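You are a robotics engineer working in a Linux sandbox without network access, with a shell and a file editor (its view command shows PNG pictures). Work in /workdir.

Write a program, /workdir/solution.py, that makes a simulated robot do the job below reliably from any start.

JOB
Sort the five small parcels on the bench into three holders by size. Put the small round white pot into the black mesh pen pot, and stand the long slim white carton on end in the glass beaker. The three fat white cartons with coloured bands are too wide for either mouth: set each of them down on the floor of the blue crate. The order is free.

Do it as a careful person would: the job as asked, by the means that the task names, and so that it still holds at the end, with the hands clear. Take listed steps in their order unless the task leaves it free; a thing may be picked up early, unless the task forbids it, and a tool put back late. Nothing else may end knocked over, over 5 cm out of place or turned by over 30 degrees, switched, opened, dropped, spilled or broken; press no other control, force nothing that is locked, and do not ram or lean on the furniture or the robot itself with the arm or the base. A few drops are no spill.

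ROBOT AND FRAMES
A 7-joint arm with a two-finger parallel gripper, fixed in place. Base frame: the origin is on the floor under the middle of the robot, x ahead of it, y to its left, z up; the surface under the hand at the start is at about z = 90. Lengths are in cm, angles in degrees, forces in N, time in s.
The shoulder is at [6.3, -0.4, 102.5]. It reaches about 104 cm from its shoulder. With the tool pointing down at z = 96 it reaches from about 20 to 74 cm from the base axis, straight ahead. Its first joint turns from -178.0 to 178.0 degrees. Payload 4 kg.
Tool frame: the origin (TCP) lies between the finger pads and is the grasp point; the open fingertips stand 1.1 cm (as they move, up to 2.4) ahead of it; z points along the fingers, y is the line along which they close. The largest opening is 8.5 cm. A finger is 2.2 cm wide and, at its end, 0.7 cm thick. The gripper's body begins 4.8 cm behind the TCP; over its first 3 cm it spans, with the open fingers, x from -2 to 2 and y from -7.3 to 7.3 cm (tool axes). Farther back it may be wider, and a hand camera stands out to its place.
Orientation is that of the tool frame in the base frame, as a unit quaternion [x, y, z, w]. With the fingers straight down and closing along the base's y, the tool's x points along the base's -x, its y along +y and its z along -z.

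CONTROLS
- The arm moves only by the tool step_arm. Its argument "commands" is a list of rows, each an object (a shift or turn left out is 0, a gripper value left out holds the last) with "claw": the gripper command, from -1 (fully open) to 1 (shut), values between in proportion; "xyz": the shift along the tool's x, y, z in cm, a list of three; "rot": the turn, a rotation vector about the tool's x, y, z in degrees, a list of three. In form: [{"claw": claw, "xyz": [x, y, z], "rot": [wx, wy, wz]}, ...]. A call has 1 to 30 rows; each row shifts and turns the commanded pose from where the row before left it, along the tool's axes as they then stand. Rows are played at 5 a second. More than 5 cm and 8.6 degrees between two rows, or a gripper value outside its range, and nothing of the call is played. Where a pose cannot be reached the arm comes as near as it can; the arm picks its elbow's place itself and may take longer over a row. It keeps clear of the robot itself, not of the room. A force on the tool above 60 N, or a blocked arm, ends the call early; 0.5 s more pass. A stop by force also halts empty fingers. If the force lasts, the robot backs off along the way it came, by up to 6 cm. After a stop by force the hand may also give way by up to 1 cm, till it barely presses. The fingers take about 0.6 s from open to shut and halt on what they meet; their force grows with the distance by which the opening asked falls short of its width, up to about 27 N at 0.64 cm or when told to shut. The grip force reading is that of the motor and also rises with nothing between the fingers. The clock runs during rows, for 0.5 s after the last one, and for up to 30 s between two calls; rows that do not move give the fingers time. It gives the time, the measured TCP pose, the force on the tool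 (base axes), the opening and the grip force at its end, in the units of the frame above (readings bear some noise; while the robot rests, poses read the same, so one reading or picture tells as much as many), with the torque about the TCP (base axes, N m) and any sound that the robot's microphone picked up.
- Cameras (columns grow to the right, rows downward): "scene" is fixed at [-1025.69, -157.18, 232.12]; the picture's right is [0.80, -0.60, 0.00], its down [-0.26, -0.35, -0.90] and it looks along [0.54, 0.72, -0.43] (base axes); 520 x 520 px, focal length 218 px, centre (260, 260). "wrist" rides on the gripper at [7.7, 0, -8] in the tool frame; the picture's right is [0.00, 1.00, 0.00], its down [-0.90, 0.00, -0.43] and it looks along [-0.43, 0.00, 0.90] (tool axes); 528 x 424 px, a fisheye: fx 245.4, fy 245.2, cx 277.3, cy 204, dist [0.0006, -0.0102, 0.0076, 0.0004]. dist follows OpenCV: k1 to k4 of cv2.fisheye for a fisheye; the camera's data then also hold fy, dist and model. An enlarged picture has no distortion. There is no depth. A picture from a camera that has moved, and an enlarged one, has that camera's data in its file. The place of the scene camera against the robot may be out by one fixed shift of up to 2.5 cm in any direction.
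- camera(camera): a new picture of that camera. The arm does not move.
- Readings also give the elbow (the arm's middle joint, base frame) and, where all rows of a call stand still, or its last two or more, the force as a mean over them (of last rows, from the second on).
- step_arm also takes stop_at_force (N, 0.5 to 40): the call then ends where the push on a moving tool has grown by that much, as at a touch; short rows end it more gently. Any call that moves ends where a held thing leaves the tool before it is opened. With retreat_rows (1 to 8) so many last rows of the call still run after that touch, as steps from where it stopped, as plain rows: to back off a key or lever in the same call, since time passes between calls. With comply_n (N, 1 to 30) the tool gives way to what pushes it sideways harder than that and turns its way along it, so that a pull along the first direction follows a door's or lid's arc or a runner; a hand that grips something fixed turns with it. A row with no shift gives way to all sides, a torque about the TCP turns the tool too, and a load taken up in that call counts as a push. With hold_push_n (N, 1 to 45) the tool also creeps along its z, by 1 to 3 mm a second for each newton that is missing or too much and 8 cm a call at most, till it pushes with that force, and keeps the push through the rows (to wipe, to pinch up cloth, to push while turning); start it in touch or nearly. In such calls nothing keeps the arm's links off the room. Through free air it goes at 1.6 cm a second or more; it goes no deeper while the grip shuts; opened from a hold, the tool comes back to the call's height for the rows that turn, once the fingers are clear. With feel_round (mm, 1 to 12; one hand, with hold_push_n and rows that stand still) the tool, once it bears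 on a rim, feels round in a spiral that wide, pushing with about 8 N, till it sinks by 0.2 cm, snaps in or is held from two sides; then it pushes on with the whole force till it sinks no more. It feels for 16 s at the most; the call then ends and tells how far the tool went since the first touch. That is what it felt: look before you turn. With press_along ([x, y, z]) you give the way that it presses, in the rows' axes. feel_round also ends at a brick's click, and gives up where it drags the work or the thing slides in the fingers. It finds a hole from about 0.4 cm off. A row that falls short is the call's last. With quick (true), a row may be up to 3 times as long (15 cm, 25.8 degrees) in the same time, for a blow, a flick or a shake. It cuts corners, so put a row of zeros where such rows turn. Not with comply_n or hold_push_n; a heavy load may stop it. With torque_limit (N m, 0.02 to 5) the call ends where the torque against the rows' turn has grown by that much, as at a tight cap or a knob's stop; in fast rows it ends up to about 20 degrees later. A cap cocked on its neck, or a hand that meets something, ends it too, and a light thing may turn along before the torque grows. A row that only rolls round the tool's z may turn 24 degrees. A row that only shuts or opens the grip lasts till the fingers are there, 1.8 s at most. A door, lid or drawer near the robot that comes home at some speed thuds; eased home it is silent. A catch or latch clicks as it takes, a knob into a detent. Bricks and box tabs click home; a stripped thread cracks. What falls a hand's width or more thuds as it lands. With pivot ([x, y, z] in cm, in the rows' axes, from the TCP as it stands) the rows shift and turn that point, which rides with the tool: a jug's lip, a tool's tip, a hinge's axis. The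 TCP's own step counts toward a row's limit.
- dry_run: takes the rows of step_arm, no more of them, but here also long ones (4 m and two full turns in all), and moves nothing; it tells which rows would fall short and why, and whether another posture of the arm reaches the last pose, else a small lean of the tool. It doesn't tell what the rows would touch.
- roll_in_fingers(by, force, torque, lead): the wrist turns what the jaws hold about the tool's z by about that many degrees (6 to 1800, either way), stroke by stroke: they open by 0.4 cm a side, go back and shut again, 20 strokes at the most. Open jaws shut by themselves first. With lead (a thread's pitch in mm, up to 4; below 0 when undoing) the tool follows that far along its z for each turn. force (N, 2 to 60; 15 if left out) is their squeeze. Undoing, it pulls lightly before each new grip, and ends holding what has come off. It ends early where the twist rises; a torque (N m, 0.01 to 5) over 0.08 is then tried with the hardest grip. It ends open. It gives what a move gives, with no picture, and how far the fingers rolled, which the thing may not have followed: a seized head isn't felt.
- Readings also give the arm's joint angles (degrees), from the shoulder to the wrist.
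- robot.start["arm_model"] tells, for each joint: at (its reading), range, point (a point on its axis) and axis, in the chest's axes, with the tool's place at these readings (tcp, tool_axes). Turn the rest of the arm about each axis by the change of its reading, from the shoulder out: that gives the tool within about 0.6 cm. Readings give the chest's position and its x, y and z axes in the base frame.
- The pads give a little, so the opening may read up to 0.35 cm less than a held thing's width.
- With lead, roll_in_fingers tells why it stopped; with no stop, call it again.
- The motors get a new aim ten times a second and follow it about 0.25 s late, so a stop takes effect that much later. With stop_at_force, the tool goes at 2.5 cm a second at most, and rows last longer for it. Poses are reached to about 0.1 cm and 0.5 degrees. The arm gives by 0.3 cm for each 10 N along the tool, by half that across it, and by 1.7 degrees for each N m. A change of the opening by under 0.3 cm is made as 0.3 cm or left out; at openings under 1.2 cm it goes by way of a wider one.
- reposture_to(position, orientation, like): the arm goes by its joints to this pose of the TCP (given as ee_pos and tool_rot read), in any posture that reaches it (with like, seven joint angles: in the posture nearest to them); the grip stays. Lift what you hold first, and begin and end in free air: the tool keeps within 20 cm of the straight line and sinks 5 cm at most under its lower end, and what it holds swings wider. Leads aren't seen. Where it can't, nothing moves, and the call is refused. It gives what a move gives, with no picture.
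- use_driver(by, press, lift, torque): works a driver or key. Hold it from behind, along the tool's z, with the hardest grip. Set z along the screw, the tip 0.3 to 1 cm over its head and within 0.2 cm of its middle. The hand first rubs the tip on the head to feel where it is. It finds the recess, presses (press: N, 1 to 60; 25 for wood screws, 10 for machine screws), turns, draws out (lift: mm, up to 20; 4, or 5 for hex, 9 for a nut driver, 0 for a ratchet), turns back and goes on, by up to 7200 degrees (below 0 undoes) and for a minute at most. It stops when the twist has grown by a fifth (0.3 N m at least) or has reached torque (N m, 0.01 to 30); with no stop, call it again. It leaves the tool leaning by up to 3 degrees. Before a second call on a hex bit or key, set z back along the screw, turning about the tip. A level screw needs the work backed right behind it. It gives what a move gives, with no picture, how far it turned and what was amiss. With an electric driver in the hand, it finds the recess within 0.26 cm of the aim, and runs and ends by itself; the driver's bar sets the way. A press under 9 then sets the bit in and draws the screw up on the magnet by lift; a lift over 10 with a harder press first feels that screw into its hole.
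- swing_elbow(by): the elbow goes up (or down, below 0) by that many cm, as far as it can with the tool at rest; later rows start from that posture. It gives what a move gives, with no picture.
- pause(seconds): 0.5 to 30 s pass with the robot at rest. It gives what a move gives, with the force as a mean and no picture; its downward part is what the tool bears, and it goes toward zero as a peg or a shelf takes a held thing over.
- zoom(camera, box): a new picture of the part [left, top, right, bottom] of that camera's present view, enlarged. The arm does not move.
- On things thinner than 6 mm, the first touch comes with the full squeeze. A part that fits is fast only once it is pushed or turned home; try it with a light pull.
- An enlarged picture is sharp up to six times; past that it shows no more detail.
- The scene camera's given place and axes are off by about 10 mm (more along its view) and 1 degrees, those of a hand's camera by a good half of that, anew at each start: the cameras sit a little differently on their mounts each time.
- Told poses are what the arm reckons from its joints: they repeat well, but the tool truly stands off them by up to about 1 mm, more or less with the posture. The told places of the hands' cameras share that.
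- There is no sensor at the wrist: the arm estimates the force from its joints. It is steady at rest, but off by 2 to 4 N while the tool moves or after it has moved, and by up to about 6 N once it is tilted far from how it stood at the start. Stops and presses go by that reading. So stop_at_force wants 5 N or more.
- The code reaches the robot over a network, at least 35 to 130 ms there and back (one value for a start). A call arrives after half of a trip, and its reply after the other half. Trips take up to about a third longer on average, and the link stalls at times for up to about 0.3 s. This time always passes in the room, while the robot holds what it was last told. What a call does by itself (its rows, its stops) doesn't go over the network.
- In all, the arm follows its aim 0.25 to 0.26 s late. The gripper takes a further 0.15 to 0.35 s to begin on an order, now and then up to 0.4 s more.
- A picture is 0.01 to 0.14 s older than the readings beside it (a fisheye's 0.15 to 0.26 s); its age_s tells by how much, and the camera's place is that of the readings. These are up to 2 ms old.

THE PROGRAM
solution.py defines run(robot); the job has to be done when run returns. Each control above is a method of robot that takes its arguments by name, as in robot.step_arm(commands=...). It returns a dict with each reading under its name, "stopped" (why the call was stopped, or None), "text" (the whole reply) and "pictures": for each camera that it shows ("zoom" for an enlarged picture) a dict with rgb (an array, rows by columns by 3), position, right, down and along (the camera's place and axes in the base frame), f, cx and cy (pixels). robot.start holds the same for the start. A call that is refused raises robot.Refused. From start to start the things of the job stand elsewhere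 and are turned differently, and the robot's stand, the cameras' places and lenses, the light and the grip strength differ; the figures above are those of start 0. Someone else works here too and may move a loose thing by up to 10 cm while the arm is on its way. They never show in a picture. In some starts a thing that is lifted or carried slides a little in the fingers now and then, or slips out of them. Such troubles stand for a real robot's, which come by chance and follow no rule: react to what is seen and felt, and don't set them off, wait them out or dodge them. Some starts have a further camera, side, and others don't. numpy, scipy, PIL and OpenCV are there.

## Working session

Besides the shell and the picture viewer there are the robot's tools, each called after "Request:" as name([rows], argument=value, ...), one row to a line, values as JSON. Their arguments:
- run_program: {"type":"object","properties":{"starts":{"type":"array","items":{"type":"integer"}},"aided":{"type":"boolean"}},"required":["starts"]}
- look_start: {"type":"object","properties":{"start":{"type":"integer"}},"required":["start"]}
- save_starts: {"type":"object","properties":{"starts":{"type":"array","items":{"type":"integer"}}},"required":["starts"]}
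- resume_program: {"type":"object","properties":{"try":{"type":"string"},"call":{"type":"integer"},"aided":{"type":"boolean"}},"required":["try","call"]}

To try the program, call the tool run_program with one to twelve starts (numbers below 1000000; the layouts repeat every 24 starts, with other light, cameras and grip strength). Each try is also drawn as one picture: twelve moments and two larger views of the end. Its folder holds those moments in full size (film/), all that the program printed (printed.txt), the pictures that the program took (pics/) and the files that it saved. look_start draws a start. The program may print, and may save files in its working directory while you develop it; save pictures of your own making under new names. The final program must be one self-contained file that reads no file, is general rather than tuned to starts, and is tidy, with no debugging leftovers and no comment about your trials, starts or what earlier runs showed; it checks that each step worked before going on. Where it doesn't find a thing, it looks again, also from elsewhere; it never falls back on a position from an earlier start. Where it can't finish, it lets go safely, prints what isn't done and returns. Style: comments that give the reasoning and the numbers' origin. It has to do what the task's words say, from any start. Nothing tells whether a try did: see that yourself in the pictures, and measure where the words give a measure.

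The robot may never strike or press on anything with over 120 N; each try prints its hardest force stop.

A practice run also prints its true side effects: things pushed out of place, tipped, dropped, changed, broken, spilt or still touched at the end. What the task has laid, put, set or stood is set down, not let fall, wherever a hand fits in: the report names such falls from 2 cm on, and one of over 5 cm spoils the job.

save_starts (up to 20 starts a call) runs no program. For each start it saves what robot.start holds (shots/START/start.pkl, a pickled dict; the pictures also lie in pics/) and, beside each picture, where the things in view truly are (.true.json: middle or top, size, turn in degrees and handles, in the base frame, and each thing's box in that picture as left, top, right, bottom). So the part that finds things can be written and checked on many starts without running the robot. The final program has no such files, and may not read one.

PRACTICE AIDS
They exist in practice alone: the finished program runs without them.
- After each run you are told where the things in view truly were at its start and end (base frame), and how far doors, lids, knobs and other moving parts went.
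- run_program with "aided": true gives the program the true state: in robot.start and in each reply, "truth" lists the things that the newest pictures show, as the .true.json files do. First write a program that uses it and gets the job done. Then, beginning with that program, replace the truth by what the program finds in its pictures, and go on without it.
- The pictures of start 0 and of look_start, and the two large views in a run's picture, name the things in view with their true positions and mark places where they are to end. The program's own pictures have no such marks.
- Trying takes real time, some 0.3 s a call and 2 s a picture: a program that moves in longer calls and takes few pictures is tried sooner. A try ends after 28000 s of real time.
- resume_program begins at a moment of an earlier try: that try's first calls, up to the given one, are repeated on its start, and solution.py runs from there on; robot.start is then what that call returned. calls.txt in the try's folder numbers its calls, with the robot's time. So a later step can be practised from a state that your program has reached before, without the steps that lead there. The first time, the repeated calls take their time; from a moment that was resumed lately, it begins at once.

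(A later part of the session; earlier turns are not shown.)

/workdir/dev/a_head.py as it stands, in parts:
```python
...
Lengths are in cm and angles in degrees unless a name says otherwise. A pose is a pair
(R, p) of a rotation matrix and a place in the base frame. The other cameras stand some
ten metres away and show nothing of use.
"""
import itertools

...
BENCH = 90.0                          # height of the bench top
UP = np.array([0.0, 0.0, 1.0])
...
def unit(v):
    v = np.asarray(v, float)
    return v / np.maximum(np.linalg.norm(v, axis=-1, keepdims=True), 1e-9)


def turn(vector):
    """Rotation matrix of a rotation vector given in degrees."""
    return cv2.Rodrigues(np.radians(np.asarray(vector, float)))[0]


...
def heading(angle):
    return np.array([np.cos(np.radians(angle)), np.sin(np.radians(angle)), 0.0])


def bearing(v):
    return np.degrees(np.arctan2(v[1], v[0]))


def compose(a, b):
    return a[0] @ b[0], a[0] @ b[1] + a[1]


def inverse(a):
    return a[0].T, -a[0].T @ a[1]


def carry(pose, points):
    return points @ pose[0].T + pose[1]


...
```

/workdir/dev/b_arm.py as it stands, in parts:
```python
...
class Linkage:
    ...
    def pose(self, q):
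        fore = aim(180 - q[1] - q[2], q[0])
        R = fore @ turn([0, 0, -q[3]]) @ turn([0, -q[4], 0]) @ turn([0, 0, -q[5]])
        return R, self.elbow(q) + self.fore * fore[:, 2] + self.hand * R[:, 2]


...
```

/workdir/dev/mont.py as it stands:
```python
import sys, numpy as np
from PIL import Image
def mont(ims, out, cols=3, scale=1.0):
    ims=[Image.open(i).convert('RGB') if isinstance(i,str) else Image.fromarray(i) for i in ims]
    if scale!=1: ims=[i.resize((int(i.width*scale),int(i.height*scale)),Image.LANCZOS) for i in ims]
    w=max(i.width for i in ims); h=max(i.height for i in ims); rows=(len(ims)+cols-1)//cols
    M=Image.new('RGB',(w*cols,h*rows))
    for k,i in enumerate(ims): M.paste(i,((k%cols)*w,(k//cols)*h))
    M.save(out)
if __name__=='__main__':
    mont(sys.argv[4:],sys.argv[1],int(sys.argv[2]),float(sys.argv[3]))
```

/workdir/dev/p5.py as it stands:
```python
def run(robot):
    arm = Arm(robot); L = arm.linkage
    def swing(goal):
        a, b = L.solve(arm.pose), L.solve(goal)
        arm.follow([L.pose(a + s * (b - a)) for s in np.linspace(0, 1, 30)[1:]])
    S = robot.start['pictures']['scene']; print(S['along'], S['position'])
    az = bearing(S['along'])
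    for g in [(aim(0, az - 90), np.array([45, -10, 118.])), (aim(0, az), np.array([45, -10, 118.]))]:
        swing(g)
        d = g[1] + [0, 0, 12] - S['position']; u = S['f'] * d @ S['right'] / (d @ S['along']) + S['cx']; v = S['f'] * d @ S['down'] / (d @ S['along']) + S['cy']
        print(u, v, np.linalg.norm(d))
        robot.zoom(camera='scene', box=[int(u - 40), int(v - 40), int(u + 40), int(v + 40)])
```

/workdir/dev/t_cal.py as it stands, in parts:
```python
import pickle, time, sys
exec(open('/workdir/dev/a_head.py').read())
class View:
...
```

View /workdir/pics/a.png

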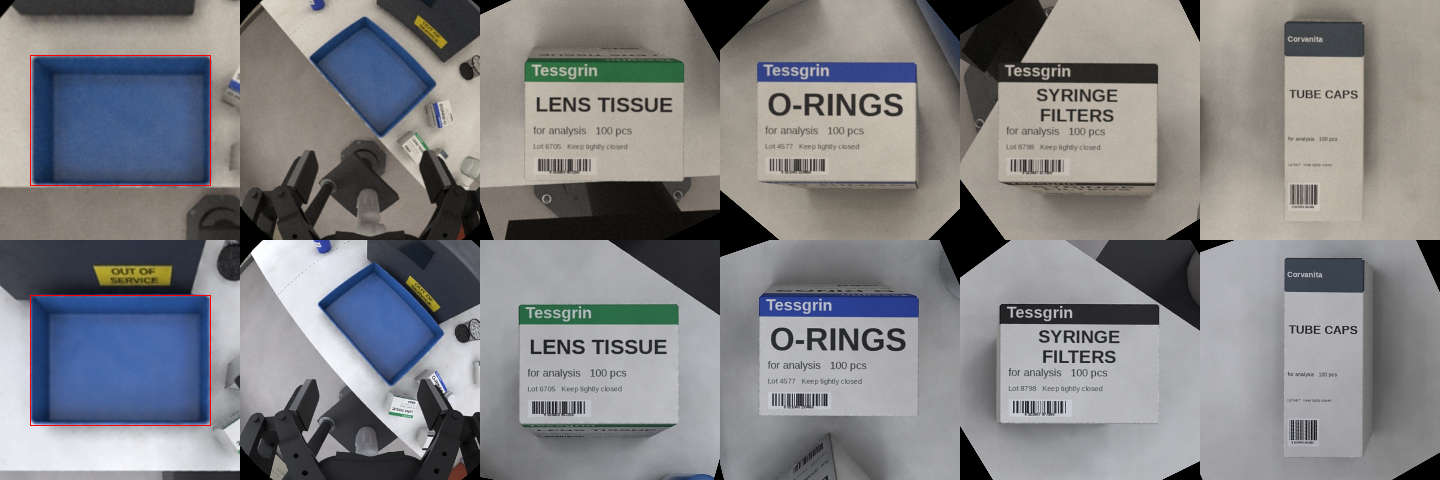

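```bash
cd /workdir && python3 - <<'EOF'
s=open('dev/a_head.py').read()
s=s.replace('''(R, p) of a rotation matrix and a place in the base frame. The other cameras stand some
ten metres away and show nothing of use.
''','''(R, p) of a rotation matrix and a place in the base frame. The fixed cameras are not used:
they may stand ten metres away, and their places are known too roughly.
''')
open('dev/a_head.py','w').write(s)
EOF
cat > dev/c_shapes.py <<'EOF'


# ---------------------------------------------------------------- shapes

def strip(a, b, step):
    """Points spread along a line, short of its ends, and the line's direction at each."""
    a, b = np.array(a, float), np.array(b, float)
    count = int(np.clip(np.linalg.norm(b - a) / step, 2, 24))
    share = (np.arange(count) + 0.5) / count
    return a + share[:, None] * (b - a), np.tile(unit(b - a), (count, 1))


def joined(parts):
    return [np.concatenate(column) for column in zip(*parts)]


def block_distance(excess):
    """Signed distance from a block, given how far a point lies beyond each pair of faces."""
    return np.linalg.norm(np.maximum(excess, 0), axis=-1) + np.minimum(excess.max(-1), 0)


class Box:
    """A box round its middle, with a printed band along its top's +y edge or a hollow inside."""
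    is_round = False
    see_through = False

    def __init__(self, size, band=0.0, wall=0.0):
        self.half, self.band, self.wall = np.array(size) / 2, band, wall
        x, y, z = self.half
        lines = [((-x, y - band, z), (x, y - band, z))] if band else []
        for a, b in itertools.product((-1, 1), repeat=2):
            lines += [((-x, a * y, b * z), (x, a * y, b * z)), ((a * x, -y, b * z), (a * x, y, b * z)),
                      ((a * x, b * y, -z), (a * x, b * y, z))]
        self.lines = joined(strip(a, b, 0.5) for a, b in lines)

    def edges(self, eye):
        return self.lines

    def distance(self, points):
        excess = np.abs(points) - self.half
        distance = block_distance(excess)
        if self.wall:
            excess[..., 2] = -points[..., 2] - self.half[2]
            distance = np.maximum(distance, -block_distance(excess + self.wall))
        return distance


class Round:
    """Cylinders (radius, height) stacked along z, round their middle; with a bore, a cup."""
    is_round = True
    band = 0.0

    def __init__(self, steps, bore=0.0):
        radii, heights = np.array(steps).T
        self.half = np.array([radii.max(), radii.max(), heights.sum() / 2])
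        levels = np.cumsum([0, *heights]) - self.half[2]
        self.steps = list(zip(radii, levels, levels[1:]))
        self.bore, self.see_through = bore, bore > 0
        ring = np.array([heading(a) for a in range(0, 360, 10)])
        self.rings = [(r * ring + z * UP, np.cross(UP, ring)) for r, *ends in self.steps for z in ends]

    def edges(self, eye):
        """The rings, and the lines along which the walls turn away from the eye."""
        walls = []
        for r, low, high in self.steps:
            if np.hypot(eye[0], eye[1]) > 1.5 * r:
                spread = np.degrees(np.arccos(r / np.hypot(eye[0], eye[1])))
                feet = [r * heading(bearing(eye) + side * spread) for side in (-1, 1)]
                walls += [strip(foot + low * UP, foot + high * UP, 0.5) for foot in feet]
        return joined(self.rings + walls)

    def distance(self, points):
        radius, z = np.hypot(points[..., 0], points[..., 1]), points[..., 2]
        distance = np.min([block_distance(np.stack([radius - r, np.maximum(low - z, z - high)], -1))
                           for r, low, high in self.steps], axis=0)
        if self.bore:
            hollow = np.stack([radius - self.bore, HOLDER_FLOOR - self.half[2] - z], -1)
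            distance = np.maximum(distance, -block_distance(hollow))
        return distance


# Sizes of the things, measured on calibrated close-ups.
HOLDER_FLOOR = 0.5      # the floors of the crate and the cups lie this far over the bench
CAP_HEIGHT = 1.65
FAT = Box((8.0, 6.0, 8.5), band=1.0)
SLIM = Box((4.0, 10.0, 4.0), band=1.7)
POT = Round([(2.38, 3.6), (1.75, CAP_HEIGHT)])
PEN_POT = Round([(4.0, 9.8)], bore=3.7)
BEAKER = Round([(4.02, 11.0)], bore=3.75)
CRATE = Box((26.0, 36.0, 7.0), wall=HOLDER_FLOOR)
INSTRUMENT = Box((36.3, 40.0, 30.0))    # the tall dark instrument behind the crate


class Thing:
    """A shape at a pose; fit tells how well the pictures bore it out."""

    def __init__(self, name, shape, pose, fit=0.0):
        self.name, self.shape, self.pose, self.fit = name, shape, pose, fit

    @property
    def place(self):
        return self.pose[1]

    @property
    def top(self):
        return 2 * self.place[2] - BENCH

    def at(self, pose):
        return Thing(self.name, self.shape, pose, self.fit)

    def distance(self, points):
        return self.shape.distance((points - self.place) @ self.pose[0])

    def skin(self):
        """Points along all edges, to test for room."""
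        eyes = [100 * heading(a) for a in (0, 45, 90, 135)] if self.shape.is_round else [UP]
        return carry(self.pose, np.unique(np.concatenate([self.shape.edges(e)[0] for e in eyes]), axis=0))


def fingertip(width):
    """How far the fingertips stand ahead of the TCP: they swing on 5.75 cm links, 1.1 cm when open."""
    return np.sqrt(5.75 ** 2 - (width / 2 - 0.57) ** 2) - 3.3


@functools.lru_cache(maxsize=None)
def hand_balls(width):
    """The hand and wrist as balls (centres in the tool frame, radii), measured on side views."""
    y, tip = width / 2, fingertip(width)
    knuckle, pin = (y + 2.55, tip - 5.1), (y + 0.75, tip - 4.45)
    crank = 6.2 - 0.01 * (8.5 - width) ** 2, -8.7 + 0.27 * (8.5 - width)
    bars = [((0, 0, -14.5), (0, 0, -29), 4.0), ((0, 0, -31), (0, 0, -31), 6.0),     # wrist
            ((0, -2.2, -8.7), (0, 2.2, -8.7), 2.4), ((0, 0, -12), (0, 0, -12), 4.0),  # palm
            ((8.1, 0, -9), (8.1, 0, -9), 2.2), ((4, 0, -11), (7, 0, -9.7), 1.2),     # camera, bracket
            ((6, -3, -15.5), (6, 3, -15.5), 2.3), ((-3.8, 0, -10.8), (-3.8, 0, -12.4), 2.2)]  # other fittings
    for s in (-1, 1):
        bars += [((x, s * (y + 0.35), tip - 0.3), (x, s * (y + 0.35), tip - 3.5), 0.36) for x in (-0.8, 0, 0.8)]
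        for x in (-1, 1):
            bars += [((0.45 * x, s * (y + 1.1), tip - 0.9), (0.45 * x, s * (y + 1.1), tip - 3.9), 0.35),    # rib
                     ((0.3 * x, s * (y + 1.4), tip - 4.3), (0.3 * x, s * (y + 2.3), tip - 4.8), 0.5),       # its foot
                     ((0.9 * x, s * knuckle[0], knuckle[1]), (0.9 * x, s * crank[0], crank[1]), 0.65),      # outer link
                     ((0.9 * x, s * pin[0], pin[1]), (1.4 * x, s * 1.3, -7.75), 0.65)]                      # inner link
    centres = [np.linspace(a, b, int(np.linalg.norm(np.subtract(a, b)) / r * 1.2) + 2) for a, b, r in bars]
    return np.concatenate(centres), np.repeat([bar[2] for bar in bars], [len(c) for c in centres])
EOF
sed -i 's/^import itertools/import functools\nimport itertools/' dev/a_head.py
cat > dev/d_see.py <<'EOF'


# ---------------------------------------------------------------- pictures

def sample(image, uv):
    """Bilinear lookup at pixel places of any array shape; zero outside the image."""
    flat = uv.reshape(-1, 2).astype(np.float32)
    rows = np.resize(flat, (len(flat) // 1000 + 1, 1000, 2))     # remap takes no very long sides
    values = cv2.remap(image, rows, None, cv2.INTER_LINEAR).reshape(-1, *image.shape[2:])
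    return values[:len(flat)].reshape(uv.shape[:-1] + image.shape[2:])


def edge_field(rgb, valid):
    """Edge strength and direction as (cos 2a, sin 2a) of the normal, whatever the contrast.

    White lies on white here, so faint edges must count as much as strong ones: the gradient is
    scaled by its own neighbourhood, down to the picture's grain. Soft shadows are filtered out.
    """
    r, g, b = cv2.split(np.log(rgb.astype(np.float32) + 8))
    xx = xy = yy = 0
    for channel in ((r + g + b) / 3, r - g, (r + g) / 2 - b):
        gy, gx = np.gradient(cv2.GaussianBlur(channel, (0, 0), 0.8) - cv2.GaussianBlur(channel, (0, 0), 3))
        xx, xy, yy = xx + gx * gx, xy + gx * gy, yy + gy * gy
    power = xx + yy
    scale = 0.6 * power + 0.4 * cv2.GaussianBlur(power, (0, 0), 2) + 3 * np.median(power[valid]) + 1e-6
    return np.dstack([xx - yy, 2 * xy]) * (valid / scale)[..., None].astype(np.float32)


class View:
    """A wrist picture, the camera's pose, and the part that the hand and its load leave free."""

    def __init__(self, picture, tool, width, mount=np.zeros(6), load=None):
        self.rgb, self.tool = picture["rgb"], tool
        self.focus = np.array([picture["f"], picture["fy"]])
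        self.centre = np.array([picture["cx"], picture["cy"]]) - 0.5    # pixel centres are whole numbers here
        self.dist = np.append(1, picture["dist"])
        axes = np.column_stack([picture["right"], picture["down"], picture["along"]])
        self.told = compose(inverse(tool), (Rotation.from_matrix(axes).as_matrix(), np.array(picture["position"])))
        self.width, self.load = width, load
        self.remount(mount)

    def remount(self, mount):
        """Correct the told camera pose by a turn and a shift in the tool frame."""
        self.R, self.eye = compose(self.tool, (turn(mount[:3]) @ self.told[0], self.told[1] + mount[3:]))
        self.__dict__.pop("free", None)

    def project(self, points):
        c = (points - self.eye) @ self.R
        radius = np.maximum(np.hypot(c[..., 0], c[..., 1]), 1e-9)
        angle = np.arctan2(radius, c[..., 2])
        stretch = np.polyval(self.dist[::-1], np.minimum(angle, 1.3) ** 2)
        return c[..., :2] * (angle * stretch / radius)[..., None] * self.focus + self.centre

    def rays(self, uv):
        m = (uv - self.centre) / self.focus
        angle = radius = np.maximum(np.hypot(*m.T), 1e-9)
        for _ in range(4):
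            angle = radius / np.polyval(self.dist[::-1], angle ** 2)
        return np.column_stack([m * (np.sin(angle) / radius)[:, None], np.cos(angle)]) @ self.R.T

    @functools.cached_property
    def free(self):
        mask = np.zeros(self.rgb.shape[:2], np.uint8)
        # The fisheye's image circle ends about 63 degrees off its axis.
        cv2.circle(mask, self.centre.astype(int).tolist(), int(1.05 * self.focus[0]), 1, -1)
        mask[:3] = mask[-3:] = mask[:, :3] = mask[:, -3:] = 0
        centres, radii = hand_balls(round(self.width, 1))
        ahead = (centres[:, 2] > -9) & (centres[:, 0] < 3)
        centres, radii = carry(self.tool, centres[ahead]), radii[ahead]
        sizes = self.focus[0] * radii / np.linalg.norm(centres - self.eye, axis=1)
        for uv, size in zip(self.project(centres), sizes):
            cv2.circle(mask, uv.round().astype(int).tolist(), int(size + 6), 0, -1)
        if self.load:
            hull = cv2.convexHull(self.project(self.load.skin()).astype(np.int32))
            cv2.fillPoly(mask, [hull], 0)
            cv2.polylines(mask, [hull], True, 0, 14)
        return mask.astype(np.float32)

    @functools.cached_property
    def edges(self):
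        return edge_field(self.rgb, self.free > 0)

    def shows(self, points, others=()):
        """Which points lie in the free part of the picture and behind no other thing."""
        seen = sample(self.free, self.project(points)) > 0.9
        sight = points + unit(self.eye - points) * np.arange(1.0, 25, 1.5)[:, None, None]
        for other in others:
            if not other.shape.see_through:
                seen &= other.distance(sight).min(0) > 0
        return seen

    def colours(self, points):
        return sample(self.rgb, self.project(points)).astype(float) + 1

    @functools.cached_property
    def white(self):
        """The bench's colour: the bench fills most of each view and is the brightest large thing in it."""
        pixels = self.rgb[self.free > 0][::7]
        order = np.argsort(pixels.sum(1))
        return pixels[order[int(0.7 * len(order)):int(0.9 * len(order))]].mean(0) + 1


def calibrate(views):
    """The camera's error on its mount (turn, shift), and how many matched features bear it out.

    Each feature that two pictures share gives two rays, and these only meet if the mount is right.
    """
    sift = cv2.SIFT_create(contrastThreshold=0.015, enable_precise_upscale=True)
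    found = []
    for view in views:
        mask = cv2.erode(view.free.astype(np.uint8), np.ones((21, 21), np.uint8))
        points, codes = sift.detectAndCompute(cv2.cvtColor(view.rgb, cv2.COLOR_RGB2GRAY), mask)
        small = [i for i, point in enumerate(points) if point.size < 9]
        if len(small) > 2:
            uv = np.array([points[i].pt for i in small])
            rays = view.rays(uv)
            spots = view.eye + rays * ((BENCH + 5 - view.eye[2]) / np.minimum(rays[:, 2], -0.1))[:, None]
            found.append((view, uv, np.sqrt(codes[small] / codes[small].sum(1, keepdims=True)), spots))
    pairs = []
    for (a, uv_a, codes_a, spots_a), (b, uv_b, codes_b, spots_b) in itertools.combinations(found, 2):
        if np.linalg.norm(a.eye - b.eye) > 5:
            # Only features whose rays come near each other at the parcels' height may match.
            unlike = 2 - 2 * codes_a @ codes_b.T + (np.linalg.norm(spots_a[:, None] - spots_b, axis=2) > 10)
            best, ranked = unlike.argmin(1), np.sort(unlike, 1)
            sure = (ranked[:, 0] < np.minimum(0.6 * ranked[:, 1], 0.2)) & (unlike.argmin(0)[best] == np.arange(len(best)))
            pairs.append((a, b, uv_a[sure], uv_b[best[sure]]))

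    def misses(mount):
        """By how many pixels the rays miss each other; the last six terms keep the error small."""
        for view in views:
            view.remount(mount)
        terms = []
        for a, b, uv_a, uv_b in pairs:
            base, ray_a, ray_b = unit(b.eye - a.eye), a.rays(uv_a), b.rays(uv_b)
            n_a, n_b = np.cross(base, ray_a), np.cross(base, ray_b)
            terms.append(a.focus[0] * (n_a * ray_b).sum(1) / np.sqrt((n_a ** 2 + n_b ** 2).sum(1)))
        return np.concatenate(terms + [0.3 * mount])

    mount = np.zeros(6)
    for tolerance in (4, 1.5, 0.5):
        mount = least_squares(misses, mount, loss="cauchy", f_scale=tolerance).x
    return mount, int((np.abs(misses(mount)[:-6]) < 1).sum())


# ---------------------------------------------------------------- finding things

def visible_edges(thing, view, others=()):
    """Points on the thing's edges that a view shows, their directions, and the share of all that face it."""
    eye = carry(inverse(thing.pose), view.eye)
    points, along = thing.shape.edges(eye)
    if not thing.shape.see_through:
        sight = points + unit(eye - points) * np.array([0.4, 1, 2, 4])[:, None, None]
        facing = thing.shape.distance(sight).min(0) > -0.01
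        points, along = points[facing], along[facing]
    points, along = carry(thing.pose, points), along @ thing.pose[0].T
    # An edge that runs toward the eye is short in the picture and counts for less.
    weights = np.linalg.norm(np.cross(along, unit(points - view.eye)), axis=1)
    seen = view.shows(points, others)
    return points[seen], along[seen], weights[seen] / weights.sum()


def refine(thing, views, others=(), reach=0.6, swing=6.0, axis=UP):
    """Slide the thing across an axis, and turn it about it, till its edges lie on the pictures' edges.

    Returns the thing at the best pose within reach and swing. Its fit is the mean edge strength
    (near 1 on crisp edges, near 0 on none), and seen is how many whole views' worth showed it.
    """
    across = unit(np.cross(axis, np.eye(3)[np.argmin(np.abs(axis))]))
    plane = np.array([across, np.cross(axis, across)])
    if thing.shape.is_round and abs(thing.pose[0][:, 2] @ axis) > 0.99:
        swing = 0.0
    shift_step, turn_step = 0.15, min(2.0, 8 / thing.shape.half.max())
    shifts, turns = int(reach / shift_step), int(swing / turn_step)
    fit = seen = 0.0
    for _ in range(5):
        offsets = shift_step * np.array(list(itertools.product(range(-shifts, shifts + 1), repeat=2))) @ plane
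        rotations = np.array([turn(axis * turn_step * k) for k in range(-turns, turns + 1)])
        scores, seen = np.zeros((len(rotations), len(offsets))), 0.0
        for view in views:
            points, along, weights = visible_edges(thing, view, others)
            if weights.sum() > 0.25:
                d = unit(view.project(points + 0.1 * along) - view.project(points))
                for k, R in enumerate(rotations):
                    turned = (points - thing.place) @ R.T + thing.place
                    d = unit(view.project(turned + 0.1 * along @ R.T) - view.project(turned))
                    normal = np.column_stack([d[:, 1] ** 2 - d[:, 0] ** 2, -2 * d[:, 0] * d[:, 1]])
                    field = sample(view.edges, view.project(turned + offsets[:, None]))
                    scores[k] += np.einsum("opc,pc->o", field, normal * weights[:, None])
                seen += weights.sum()
        if not seen:
            break
        k, o = np.unravel_index(scores.argmax(), scores.shape)
        thing, fit = thing.at((rotations[k] @ thing.pose[0], thing.place + offsets[o])), scores[k, o] / seen
        shift_step, turn_step, shifts, turns = shift_step * 0.6, turn_step * 0.6, 1, min(turns, 1)
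    thing = thing.at(thing.pose)
    thing.fit, thing.seen = (fit if seen else 0.0), seen
    return thing


class Plan:
    """A level grid over part of the bench, onto which pictures are laid at a chosen height."""

    def __init__(self, low, high, step):
        self.step = step
        x, y = np.meshgrid(np.arange(low[0], high[0], step), np.arange(low[1], high[1], step))
        self.points = np.dstack([x, y, 0 * x])

    def laid(self, views, height):
        """Each view's colours on the grid, and where it shows the grid steeply enough to trust."""
        points = self.points + height * UP
        for view in views:
            uv = view.project(points)
            valid = (sample(view.free, uv) > 0.9) & (unit(view.eye - points)[..., 2] > 0.55)
            if valid.sum() > 100:
                yield view, sample(view.rgb, uv), valid

    def peaks(self, scores, apart, count):
        """Grid indices of the highest scores that lie some way apart."""
        top = (scores == ndimage.maximum_filter(scores, int(apart / self.step) | 1)) & (scores > 0)
        return sorted(zip(*np.nonzero(top)), key=lambda index: -scores[index])[:count]


def candidates(thing, views, low, high, count):
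    """Likely poses of a thing that rests as given, by its outline seen from above.

    Laid on the level of that outline, all pictures show it at one place, while edges at
    other heights fall apart.
    """
    plan = Plan(low, high, 0.2)
    R, centre = thing.pose
    points, along = thing.shape.edges(R.T @ UP * 500)
    points, along = points @ R.T, along @ R.T
    level = 0.0 if thing.shape.is_round and abs(R[2, 2]) < 0.5 else points[:, 2].max()
    outline = (np.abs(points[:, 2] - level) < 0.8) & (np.abs(along[:, 2]) < 0.1)
    points, along = points[outline], along[outline]
    field, cover = np.zeros(plan.points.shape[:2] + (2,), np.float32), 0.0
    for _, rgb, valid in plan.laid(views, centre[2] + level):
        field += edge_field(rgb, valid)
        cover = cover + valid
    field /= np.float32(np.maximum(cover, 1) + 0.5)[..., None]
    upright = thing.shape.is_round and level > 0
    yaws = [0] if upright else range(0, 360 if thing.shape.band or thing.shape.is_round else 180, 5)
    size, scores = int(np.abs(points).max() * 1.5 / plan.step) + 2, []
    for yaw in yaws:
        uv = (points @ turn(yaw * UP).T)[:, :2] / plan.step + size
        angle = 2 * (np.arctan2(along[:, 1], along[:, 0]) + np.radians(yaw))
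        kernel = np.zeros((2 * size + 1, 2 * size + 1, 2), np.float32)
        np.add.at(kernel, tuple(uv.round().astype(int).T[::-1]), -np.column_stack([np.cos(angle), np.sin(angle)]))
        scores.append(sum(cv2.filter2D(field[..., c], -1, kernel[..., c], borderType=cv2.BORDER_CONSTANT) for c in (0, 1)))
    scores = np.array(scores)
    return [thing.at((turn(yaws[scores[(slice(None), *index)].argmax()] * UP) @ R, plan.points[index] + centre[2] * UP))
            for index in plan.peaks(scores.max(0), 2.0, count)]


def find_large(thing, views, level, matches, sides):
    """Place the crate or the instrument by its colour at a level, then by its edges.

    matches(colours) tells the thing's colour; sides are those on which bare surroundings can be seen.
    """
    plan = Plan((0, -20), (125, 95), 0.5)
    hits = cover = 0
    for view, rgb, valid in plan.laid(views, level):
        hits, cover = hits + (matches(rgb / view.white) & valid), cover + valid
    vote = np.where(hits > 0.8 * cover, 1, np.where(cover > 0, -1, 0)).astype(np.float32)
    span = np.arange(-32, 32.1, plan.step)
    best = None
    for yaw in range(-20, 21, 2):
        local = np.dstack(np.meshgrid(span, span)) @ turn(yaw * UP)[:2, :2]
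        excess = np.abs(local) - thing.shape.half[:2]
        beyond = np.any([(local @ side > thing.shape.half[:2] @ np.abs(side)) for side in sides], axis=0)
        kernel = np.where(excess.max(2) < 0, 1.0, -1.0 * (beyond & (excess.max(2) < 4))).astype(np.float32)
        scores = cv2.filter2D(vote, -1, kernel, borderType=cv2.BORDER_CONSTANT) / np.abs(kernel).sum()
        index = np.unravel_index(scores.argmax(), scores.shape)
        if best is None or scores[index] > best[0]:
            best = scores[index], (turn(yaw * UP), plan.points[index] + thing.place[2] * UP)
    return refine(thing.at(best[1]), views, reach=1.5, swing=2.5)


def resting(name, shape, tilt=(0, 0, 0)):
    """A thing on the bench, tipped by a rotation vector, at no particular place."""
    R = turn(tilt)
    return Thing(name, shape, (R, (BENCH + np.abs(R[2]) @ shape.half) * UP))


def find_crate(views):
    def blue(c):
        return (c[..., 2] > 1.7 * c[..., 0]) & (c[..., 2] > 0.15)
    return find_large(resting("crate", CRATE), views, BENCH + 7, blue, [(1, 0), (-1, 0), (0, 1), (0, -1)])


def find_instrument(views):
    def dark(c):
        return (c.max(2) < 0.45) & (c[..., 2] < 1.7 * c[..., 0])
    # Just over the crate's rim; the instrument hides the bench behind it and to its left.
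    return find_large(resting("instrument", INSTRUMENT), views, BENCH + 7.5, dark, [(-1, 0), (0, -1)])
EOF
cat > dev/t_see.py <<'EOF'
import pickle,time,sys
for f in('a_head','b_arm','c_shapes','d_see'): exec(open(f'/workdir/dev/{f}.py').read())
def mk(l,mount=np.zeros(6)): return View(l[2],(Rotation.from_quat(l[1]['tool_rot']).as_matrix(),np.array(l[1]['ee_pos'])),l[1]['gripper_width'],mount)
def load(s): return pickle.load(open(f'/workdir/runs/006_start{s}/log.pkl','rb'))
SH={'fat':(FAT,['lens tissue box','sealing ring box','syringe filter box']),'slim':(SLIM,['tube cap box']),'pot':(POT,['weighing pot']),'pen':(PEN_POT,['pen pot']),'beaker':(BEAKER,['beaker'])}
if __name__=='__main__':
  for s in map(int,sys.argv[1:]):
    log=load(s); truth=log[-1][3]; t0=time.time()
    V=[mk(l) for l in log if l[0] in('start','R1','A','B','C','D','E','F')]
    m,n=calibrate(V); t1=time.time()
    out=f'{s} n={n} '
    for f,nm in((find_crate,'incoming sample crate'),(find_instrument,'spare detector')):
        t=f(V); out+=f' {t.name} {(t.place-truth[nm]["centre"])[:2].round(1) if nm in truth else t.place.round(1)} yaw {bearing(t.pose[0][:,0]):.1f} fit {t.fit:.2f}'
    print(out); t2=time.time()
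    for k,(sh,names) in SH.items():
        cs=[refine(c,V,reach=.3,swing=4) for c in candidates(resting(k,sh),V,(12,-38),(102,52),10)]
        good=[];bad=[]
        for i,c in enumerate(cs):
            e=min(np.linalg.norm(c.place-truth[n]['centre']) for n in names)
            (good if e<.6 else bad).append((i,round(c.fit,2),round(e,2)))
        print('   ',k,' '.join('#%d %.2f e%.2f'%g for g in good),'| false',' '.join('#%d %.2f e%.0f'%g for g in sorted(bad,key=lambda b:-b[1])[:2]))
    print('    time %.1f %.1f %.1f'%(t1-t0,t2-t1,time.time()-t2))
EOF
export OMP_NUM_THREADS=1 OPENBLAS_NUM_THREADS=1; python3 dev/t_see.py 24 25 26 27 28 29 > /tmp/o1 2>&1 & python3 dev/t_see.py 30 31 32 33 34 35 > /tmp/o2 2>&1; wait; cat /tmp/o1 /tmp/o2
```

```text
24 n=642  crate [-0.7  0.4] yaw 0.6 fit 0.74 instrument [1.9 0.7] yaw 2.1 fit 0.26
    fat #0 0.72 e0.33 #1 0.72 e0.30 #2 0.64 e0.19 | false #4 0.33 e5 #9 0.30 e5
    slim #0 0.62 e0.27 | false #1 0.45 e2 #4 0.29 e63
    pot #0 0.52 e0.37 | false #1 0.24 e32 #8 0.22 e20
    pen #0 0.82 e0.50 | false #3 0.50 e26 #4 0.24 e25
    beaker #1 0.52 e0.41 | false #0 0.45 e27 #2 0.13 e61
    time 1.1 0.7 4.8
25 n=663  crate [-0.4  0.4] yaw -0.1 fit 0.71 instrument [-1.  -0.4] yaw -2.1 fit 0.26
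    fat #0 0.75 e0.16 #1 0.73 e0.20 #2 0.67 e0.15 | false #4 0.40 e5 #5 0.33 e5
    slim #0 0.71 e0.16 | false #1 0.56 e2 #3 0.27 e4
    pot #0 0.39 e0.22 | false #2 0.24 e45 #1 0.20 e42
    pen #0 0.85 e0.19 | false #1 0.57 e41 #3 0.18 e26
    beaker #0 0.64 e0.18 | false #1 0.48 e40 #5 0.17 e64
    time 1.2 0.8 4.8
26 n=315  crate [0.1 0.2] yaw 0.2 fit 0.71 instrument [-0.4 -0.5] yaw -2.2 fit 0.26
    fat #0 0.71 e0.18 #1 0.75 e0.23 #2 0.69 e0.23 | false #3 0.38 e5 #4 0.27 e5
    slim #0 0.74 e0.22 | false #1 0.60 e2 #3 0.31 e5
    pot #0 0.61 e0.21 | false #1 0.26 e21 #2 0.25 e18
    pen #0 0.79 e0.25 | false #2 0.58 e15 #4 0.15 e39
    beaker #0 0.67 e0.32 | false #1 0.51 e16 #6 0.17 e35
    time 0.8 0.8 5.0
27 n=443  crate [-0.2  0. ] yaw 0.3 fit 0.67 instrument [0.1 0.1] yaw -0.1 fit 0.42
    fat #0 0.74 e0.22 #1 0.71 e0.27 #2 0.55 e0.17 | false #4 0.37 e5 #3 0.32 e5
    slim #0 0.69 e0.15 | false #1 0.53 e2 #4 0.28 e4
    pot #0 0.51 e0.15 | false #1 0.25 e31 #2 0.22 e28
    pen #0 0.77 e0.17 | false #1 0.61 e19 #2 0.18 e19
    beaker #1 0.67 e0.14 | false #0 0.60 e19 #3 0.12 e24
    time 1.1 0.7 4.7
28 n=616  crate [-0.5  0.7] yaw -0.1 fit 0.77 instrument [ 1.9 -0.9] yaw -3.4 fit 0.27
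    fat #0 0.72 e0.25 #1 0.74 e0.24 #2 0.64 e0.24 | false #3 0.33 e5 #4 0.32 e5
    slim #0 0.69 e0.26 | false #1 0.56 e2 #2 0.44 e2
    pot #0 0.65 e0.22 | false #5 0.27 e43 #1 0.26 e45
    pen #0 0.90 e0.19 | false #1 0.48 e13 #8 0.18 e60
    beaker #1 0.64 e0.08 | false #0 0.66 e13 #4 0.20 e67
    time 1.0 0.8 4.9
29 n=337  crate [ 0.2 -0.6] yaw -0.2 fit 0.72 instrument [0.2 0.8] yaw 2.6 fit 0.58
    fat #0 0.70 e0.31 #1 0.69 e0.26 #2 0.69 e0.22 | false #3 0.34 e5 #5 0.31 e5
    slim #0 0.64 e0.26 | false #1 0.47 e2 #7 0.32 e35
    pot #0 0.62 e0.26 | false #4 0.24 e14 #3 0.22 e15
    pen #0 0.88 e0.31 | false #1 0.59 e15 #3 0.18 e45
    beaker #1 0.67 e0.25 | false #0 0.65 e14 #5 0.16 e37
    time 0.9 0.7 4.8
30 n=201  crate [-0.1 -0.1] yaw 0.7 fit 0.72 instrument [-0.9 -1.4] yaw 3.9 fit 0.32
    fat #0 0.86 e0.23 #1 0.66 e0.24 #2 0.78 e0.21 | false #3 0.43 e5 #6 0.29 e5
    slim #0 0.82 e0.22 | false #1 0.63 e2 #6 0.29 e4
    pot #0 0.66 e0.22 | false #1 0.29 e46 #2 0.25 e45
    pen #0 0.86 e0.22 | false #1 0.62 e29 #2 0.19 e15
    beaker #1 0.68 e0.34 | false #0 0.49 e29 #4 0.13 e47
    time 0.8 0.7 4.7
31 n=430  crate [0.3 0.5] yaw -0.1 fit 0.77 instrument [2.5 0.7] yaw 0.7 fit 0.40
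    fat #0 0.82 e0.22 #1 0.80 e0.22 #2 0.76 e0.19 | false #5 0.37 e5 #3 0.30 e5
    slim #0 0.78 e0.21 | false #1 0.53 e2 #2 0.26 e7
    pot #0 0.56 e0.21 | false #5 0.22 e21 #1 0.18 e19
    pen #0 0.91 e0.24 | false #1 0.49 e34 #4 0.19 e49
    beaker #1 0.59 e0.38 | false #0 0.66 e33 #6 0.19 e59
    time 0.9 0.8 5.0
32 n=671  crate [-0.5  0.5] yaw 0.2 fit 0.74 instrument [ 84.3  45.  105. ] yaw 0.2 fit 0.36
    fat #0 0.77 e0.05 #1 0.71 e0.06 #2 0.79 e0.09 | false #3 0.39 e5 #5 0.38 e5
    slim #0 0.79 e0.03 | false #1 0.61 e2 #2 0.42 e56
    pot #0 0.60 e0.05 | false #1 0.28 e14 #2 0.27 e13
    pen #0 0.85 e0.10 | false #1 0.64 e27 #9 0.22 e67
    beaker #1 0.70 e0.04 | false #0 0.53 e27 #7 0.20 e43
    time 1.0 0.8 5.2
33 n=520  crate [-0.7 -0.1] yaw -0.3 fit 0.74 instrument [ 1.4 -0.9] yaw -2.1 fit 0.44
    fat #0 0.73 e0.34 #1 0.74 e0.33 #2 0.76 e0.27 | false #9 0.33 e21 #7 0.32 e14
    slim #0 0.81 e0.37 | false #1 0.61 e2 #2 0.53 e2
    pot #0 0.69 e0.36 | false #2 0.29 e21 #1 0.25 e23
    pen #0 0.90 e0.38 | false #1 0.59 e31 #8 0.22 e52
    beaker #1 0.69 e0.35 | false #0 0.53 e32 #8 0.22 e22
    time 0.9 0.8 5.0
34 n=738  crate [-0.2  0.1] yaw 0.2 fit 0.70 instrument [ 2.9 -0.6] yaw -1.9 fit 0.25
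    fat #0 0.79 e0.32 #1 0.88 e0.29 #2 0.86 e0.25 | false #3 0.43 e3 #6 0.37 e5
    slim #0 0.78 e0.26 | false #1 0.63 e2 #5 0.38 e39
    pot #0 0.72 e0.28 | false #2 0.31 e9 #1 0.29 e10
    pen #0 0.88 e0.42 | false #4 0.56 e35 #7 0.29 e34
    beaker #1 0.67 e0.47 | false #0 0.50 e34 #2 0.26 e47
    time 0.9 0.7 4.8
35 n=770  crate [-0.3  0.4] yaw 0.1 fit 0.65 instrument [ 93.   49.7 105. ] yaw -0.7 fit 0.44
    fat #0 0.75 e0.15 #1 0.69 e0.17 #2 0.64 e0.19 | false #5 0.34 e5 #4 0.33 e5
    slim #0 0.67 e0.16 | false #1 0.49 e2 #4 0.34 e44
    pot #0 0.57 e0.15 | false #2 0.23 e20 #4 0.22 e20
    pen #0 0.77 e0.32 | false #1 0.47 e15 #3 0.19 e33
    beaker #1 0.55 e0.20 | false #0 0.41 e14 #3 0.17 e39
    time 1.0 0.7 4.7
```

```bash
cd /workdir && cat > dev/t_err.py <<'EOF'
import sys; sys.path.insert(0,'/workdir/dev')
from t_see import *
from mont import mont
C=pickle.load(open('dev/cal.pkl','rb')); ims=[]
def true_thing(k,sh,t): 
    return Thing(k,sh,(turn([0,0,t['yaw']]),np.array([*t['centre'][:2],BENCH+sh.half[2]])))
for s in range(24,36):
    log=load(s); truth=log[-1][3]
    V=[mk(l) for l in log if l[0] in('start','R1','A','B','C','D','E','F')]
    m,n=calibrate(V); E=[];F=[];G=[]
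    for k,(sh,names) in SH.items():
        for nm in names:
            t=true_thing(k,sh,truth[nm]); l=[l for l in log if l[0]==nm][0]
            E.append((refine(t,V).place-t.place)[:2]); F.append((refine(t,[mk(l,m)]).place-t.place)[:2]); G.append((refine(t,[mk(l,C[s])]).place-t.place)[:2])
    f=lambda E:'%s sd %s'%(np.mean(E,0).round(2),np.std(E,0).round(2))
    print(s,'survey',f(E),' close',f(F),' close/allcal',f(G))
    if s in(24,34):
        for v in V[2:5]:
            im=v.rgb.copy(); im=(255*(im/255)**.6).astype(np.uint8); im[v.free==0]//=2
            for t in(Thing('i',INSTRUMENT,(np.eye(3),np.array(truth['spare detector']['centre']))),Thing('i',CRATE,(np.eye(3),np.array(truth['incoming sample crate']['centre'])))):
                for u in v.project(visible_edges(t,v)[0]): cv2.circle(im,u.round().astype(int).tolist(),1,(255,0,0),-1)
            ims.append(im)
mont(ims[:3],'pics/a.png',3)
EOF
python3 dev/t_err.py
```

```text
24 survey [0.04 0.31] sd [0.13 0.09]  close [-0.04  0.25] sd [0.04 0.06]  close/allcal [-0.04  0.26] sd [0.05 0.07]
25 survey [-0.03 -0.17] sd [0.03 0.03]  close [-0.03 -0.14] sd [0.06 0.07]  close/allcal [-0.05 -0.14] sd [0.05 0.07]
26 survey [0.09 0.22] sd [0.05 0.03]  close [0.12 0.13] sd [0.06 0.02]  close/allcal [0.1  0.17] sd [0.06 0.02]
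27 survey [-0.17  0.05] sd [0.05 0.05]  close [-0.17  0.01] sd [0.04 0.03]  close/allcal [-0.12 -0.04] sd [0.04 0.03]
28 survey [-0.13  0.16] sd [0.08 0.04]  close [-0.12  0.13] sd [0.06 0.04]  close/allcal [-0.1   0.14] sd [0.06 0.02]
29 survey [-0.21 -0.16] sd [0.04 0.03]  close [-0.17 -0.19] sd [0.04 0.03]  close/allcal [-0.22 -0.12] sd [0.04 0.08]
30 survey [ 0.03 -0.22] sd [0.07 0.03]  close [ 0.01 -0.23] sd [0.04 0.09]  close/allcal [ 0.07 -0.24] sd [0.05 0.09]
31 survey [0.22 0.08] sd [0.06 0.02]  close [0.22 0.06] sd [0.05 0.03]  close/allcal [0.25 0.07] sd [0.05 0.02]
32 survey [-0.03 -0.01] sd [0.03 0.02]  close [-0.03 -0.09] sd [0.05 0.05]  close/allcal [-0.03 -0.02] sd [0.04 0.07]
33 survey [-0.24 -0.24] sd [0.05 0.05]  close [-0.18 -0.24] sd [0.04 0.04]  close/allcal [-0.18 -0.2 ] sd [0.04 0.03]
34 survey [ 0.32 -0.03] sd [0.07 0.07]  close [ 0.22 -0.04] sd [0.06 0.07]  close/allcal [ 0.22 -0.02] sd [0.06 0.06]
35 survey [ 0.11 -0.15] sd [0.07 0.02]  close [ 0.03 -0.19] sd [0.04 0.07]  close/allcal [-0.   -0.16] sd [0.04 0.07]
```

View /workdir/pics/a.png

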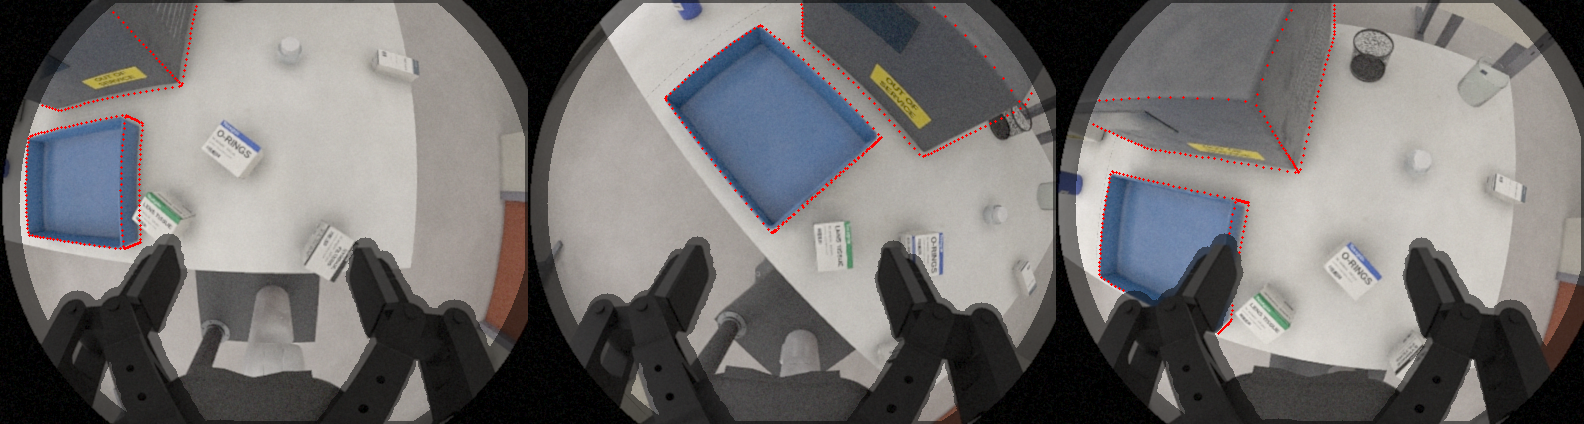

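```bash
cd /workdir && cat > dev/t_dim.py <<'EOF'
import sys; sys.path.insert(0,'/workdir/dev')
from t_see import *
C=pickle.load(open('dev/cal.pkl','rb'))
off={24:(.04,.31),25:(-.03,-.17),26:(.09,.22),27:(-.17,.05),28:(-.13,.16),29:(-.21,-.16),31:(.22,.08),33:(-.24,-.24),34:(.32,-.03)}
D=[]
for s in off:
    log=load(s); D.append(([mk(l,C[s]) for l in log if l[0] in('start','R1','A','B','C','D','E','F','G','R2')],log[-1][3],np.array([*off[s],0])))
def line(name,a,b,u,w):
    g=np.arange(-2.5,2.51,.1); S=np.zeros((len(g),len(g)))
    P,T=strip(a,b,1.)
    for V,t,o in D:
        c=np.array(t[name]['centre'])+o
        Q=P+c+g[:,None,None,None]*np.array(u)+g[None,:,None,None]*np.array(w)
        for v in V:
            uv=v.project(Q); d=unit(v.project(Q+.1*T)-uv); n=np.stack([d[...,1]**2-d[...,0]**2,-2*d[...,0]*d[...,1]],-1)
            S+=(sample(v.edges,uv)*n).sum((2,3))
    pk=sorted(zip(*np.nonzero(S==ndimage.maximum_filter(S,5))),key=lambda i:-S[i])[:3]
    print(name[:8],a,b,[(float(g[i].round(1)),float(g[j].round(1)),int(S[i,j])) for i,j in pk])
X,Y,Z=np.eye(3); n='spare detector'
line(n,(-18.15,-20,-15),(-18.15,20,-15),X,Z); line(n,(-18.15,-20,-15),(18,-20,-15),Y,Z); line(n,(-18.15,-20,-15),(-18.15,-20,15),X,Y)
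line(n,(-18.15,-20,15),(-18.15,20,15),X,Z); line(n,(-18.15,-20,15),(18,-20,15),Y,Z); line(n,(18.15,-20,-15),(18.15,-20,15),X,Y);line(n,(-18.15,20,-15),(-18.15,20,15),X,Y)
n='incoming sample crate'
line(n,(-13,-18,3.5),(-13,18,3.5),X,Z);line(n,(13,-18,3.5),(13,18,3.5),X,Z);line(n,(-13,-18,3.5),(13,-18,3.5),Y,Z);line(n,(-13,18,3.5),(13,18,3.5),Y,Z);line(n,(-13,-18,-3.5),(13,-18,-3.5),Y,Z)
EOF
python3 dev/t_dim.py
```

```text
spare de (-18.15, -20, -15) (-18.15, 20, -15) [(0.3, 1.3, 1411), (0.9, 1.8, 818), (2.5, -0.3, 674)]
spare de (-18.15, -20, -15) (18, -20, -15) [(0.1, 1.2, 1097), (0.7, 1.6, 635), (1.8, 0.1, 470)]
spare de (-18.15, -20, -15) (-18.15, -20, 15) [(1.0, 0.1, 529), (0.3, 0.7, 489), (0.2, -0.5, 381)]
spare de (-18.15, -20, 15) (-18.15, 20, 15) [(0.5, -0.7, 144), (1.3, -1.1, 107), (1.1, -1.6, 100)]
spare de (-18.15, -20, 15) (18, -20, 15) [(0.5, -0.7, 128), (0.8, -0.2, 104), (1.3, -1.2, 103)]
spare de (18.15, -20, -15) (18.15, -20, 15) [(-0.5, 0.1, 530), (1.2, 1.7, 354), (-0.4, 1.1, 253)]
spare de (-18.15, 20, -15) (-18.15, 20, 15) [(0.4, -0.5, 310), (0.7, -1.8, 145), (-0.3, 0.1, 131)]
incoming (-13, -18, 3.5) (-13, 18, 3.5) [(0.2, -0.4, 1129), (-0.6, 0.0, 815), (-0.9, -2.4, 811)]
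incoming (13, -18, 3.5) (13, 18, 3.5) [(-0.1, -0.2, 1418), (0.7, -1.9, 1142), (0.7, 0.1, 950)]
incoming (-13, -18, 3.5) (13, -18, 3.5) [(0.1, -0.1, 1478), (0.7, -0.7, 1198), (-1.2, -2.5, 398)]
incoming (-13, 18, 3.5) (13, 18, 3.5) [(-0.1, -0.3, 1073), (0.2, 0.7, 658), (-1.2, 1.7, 589)]
incoming (-13, -18, -3.5) (13, -18, -3.5) [(0.4, 0.0, 1188), (-0.8, 1.5, 822), (-0.6, 0.2, 631)]
```

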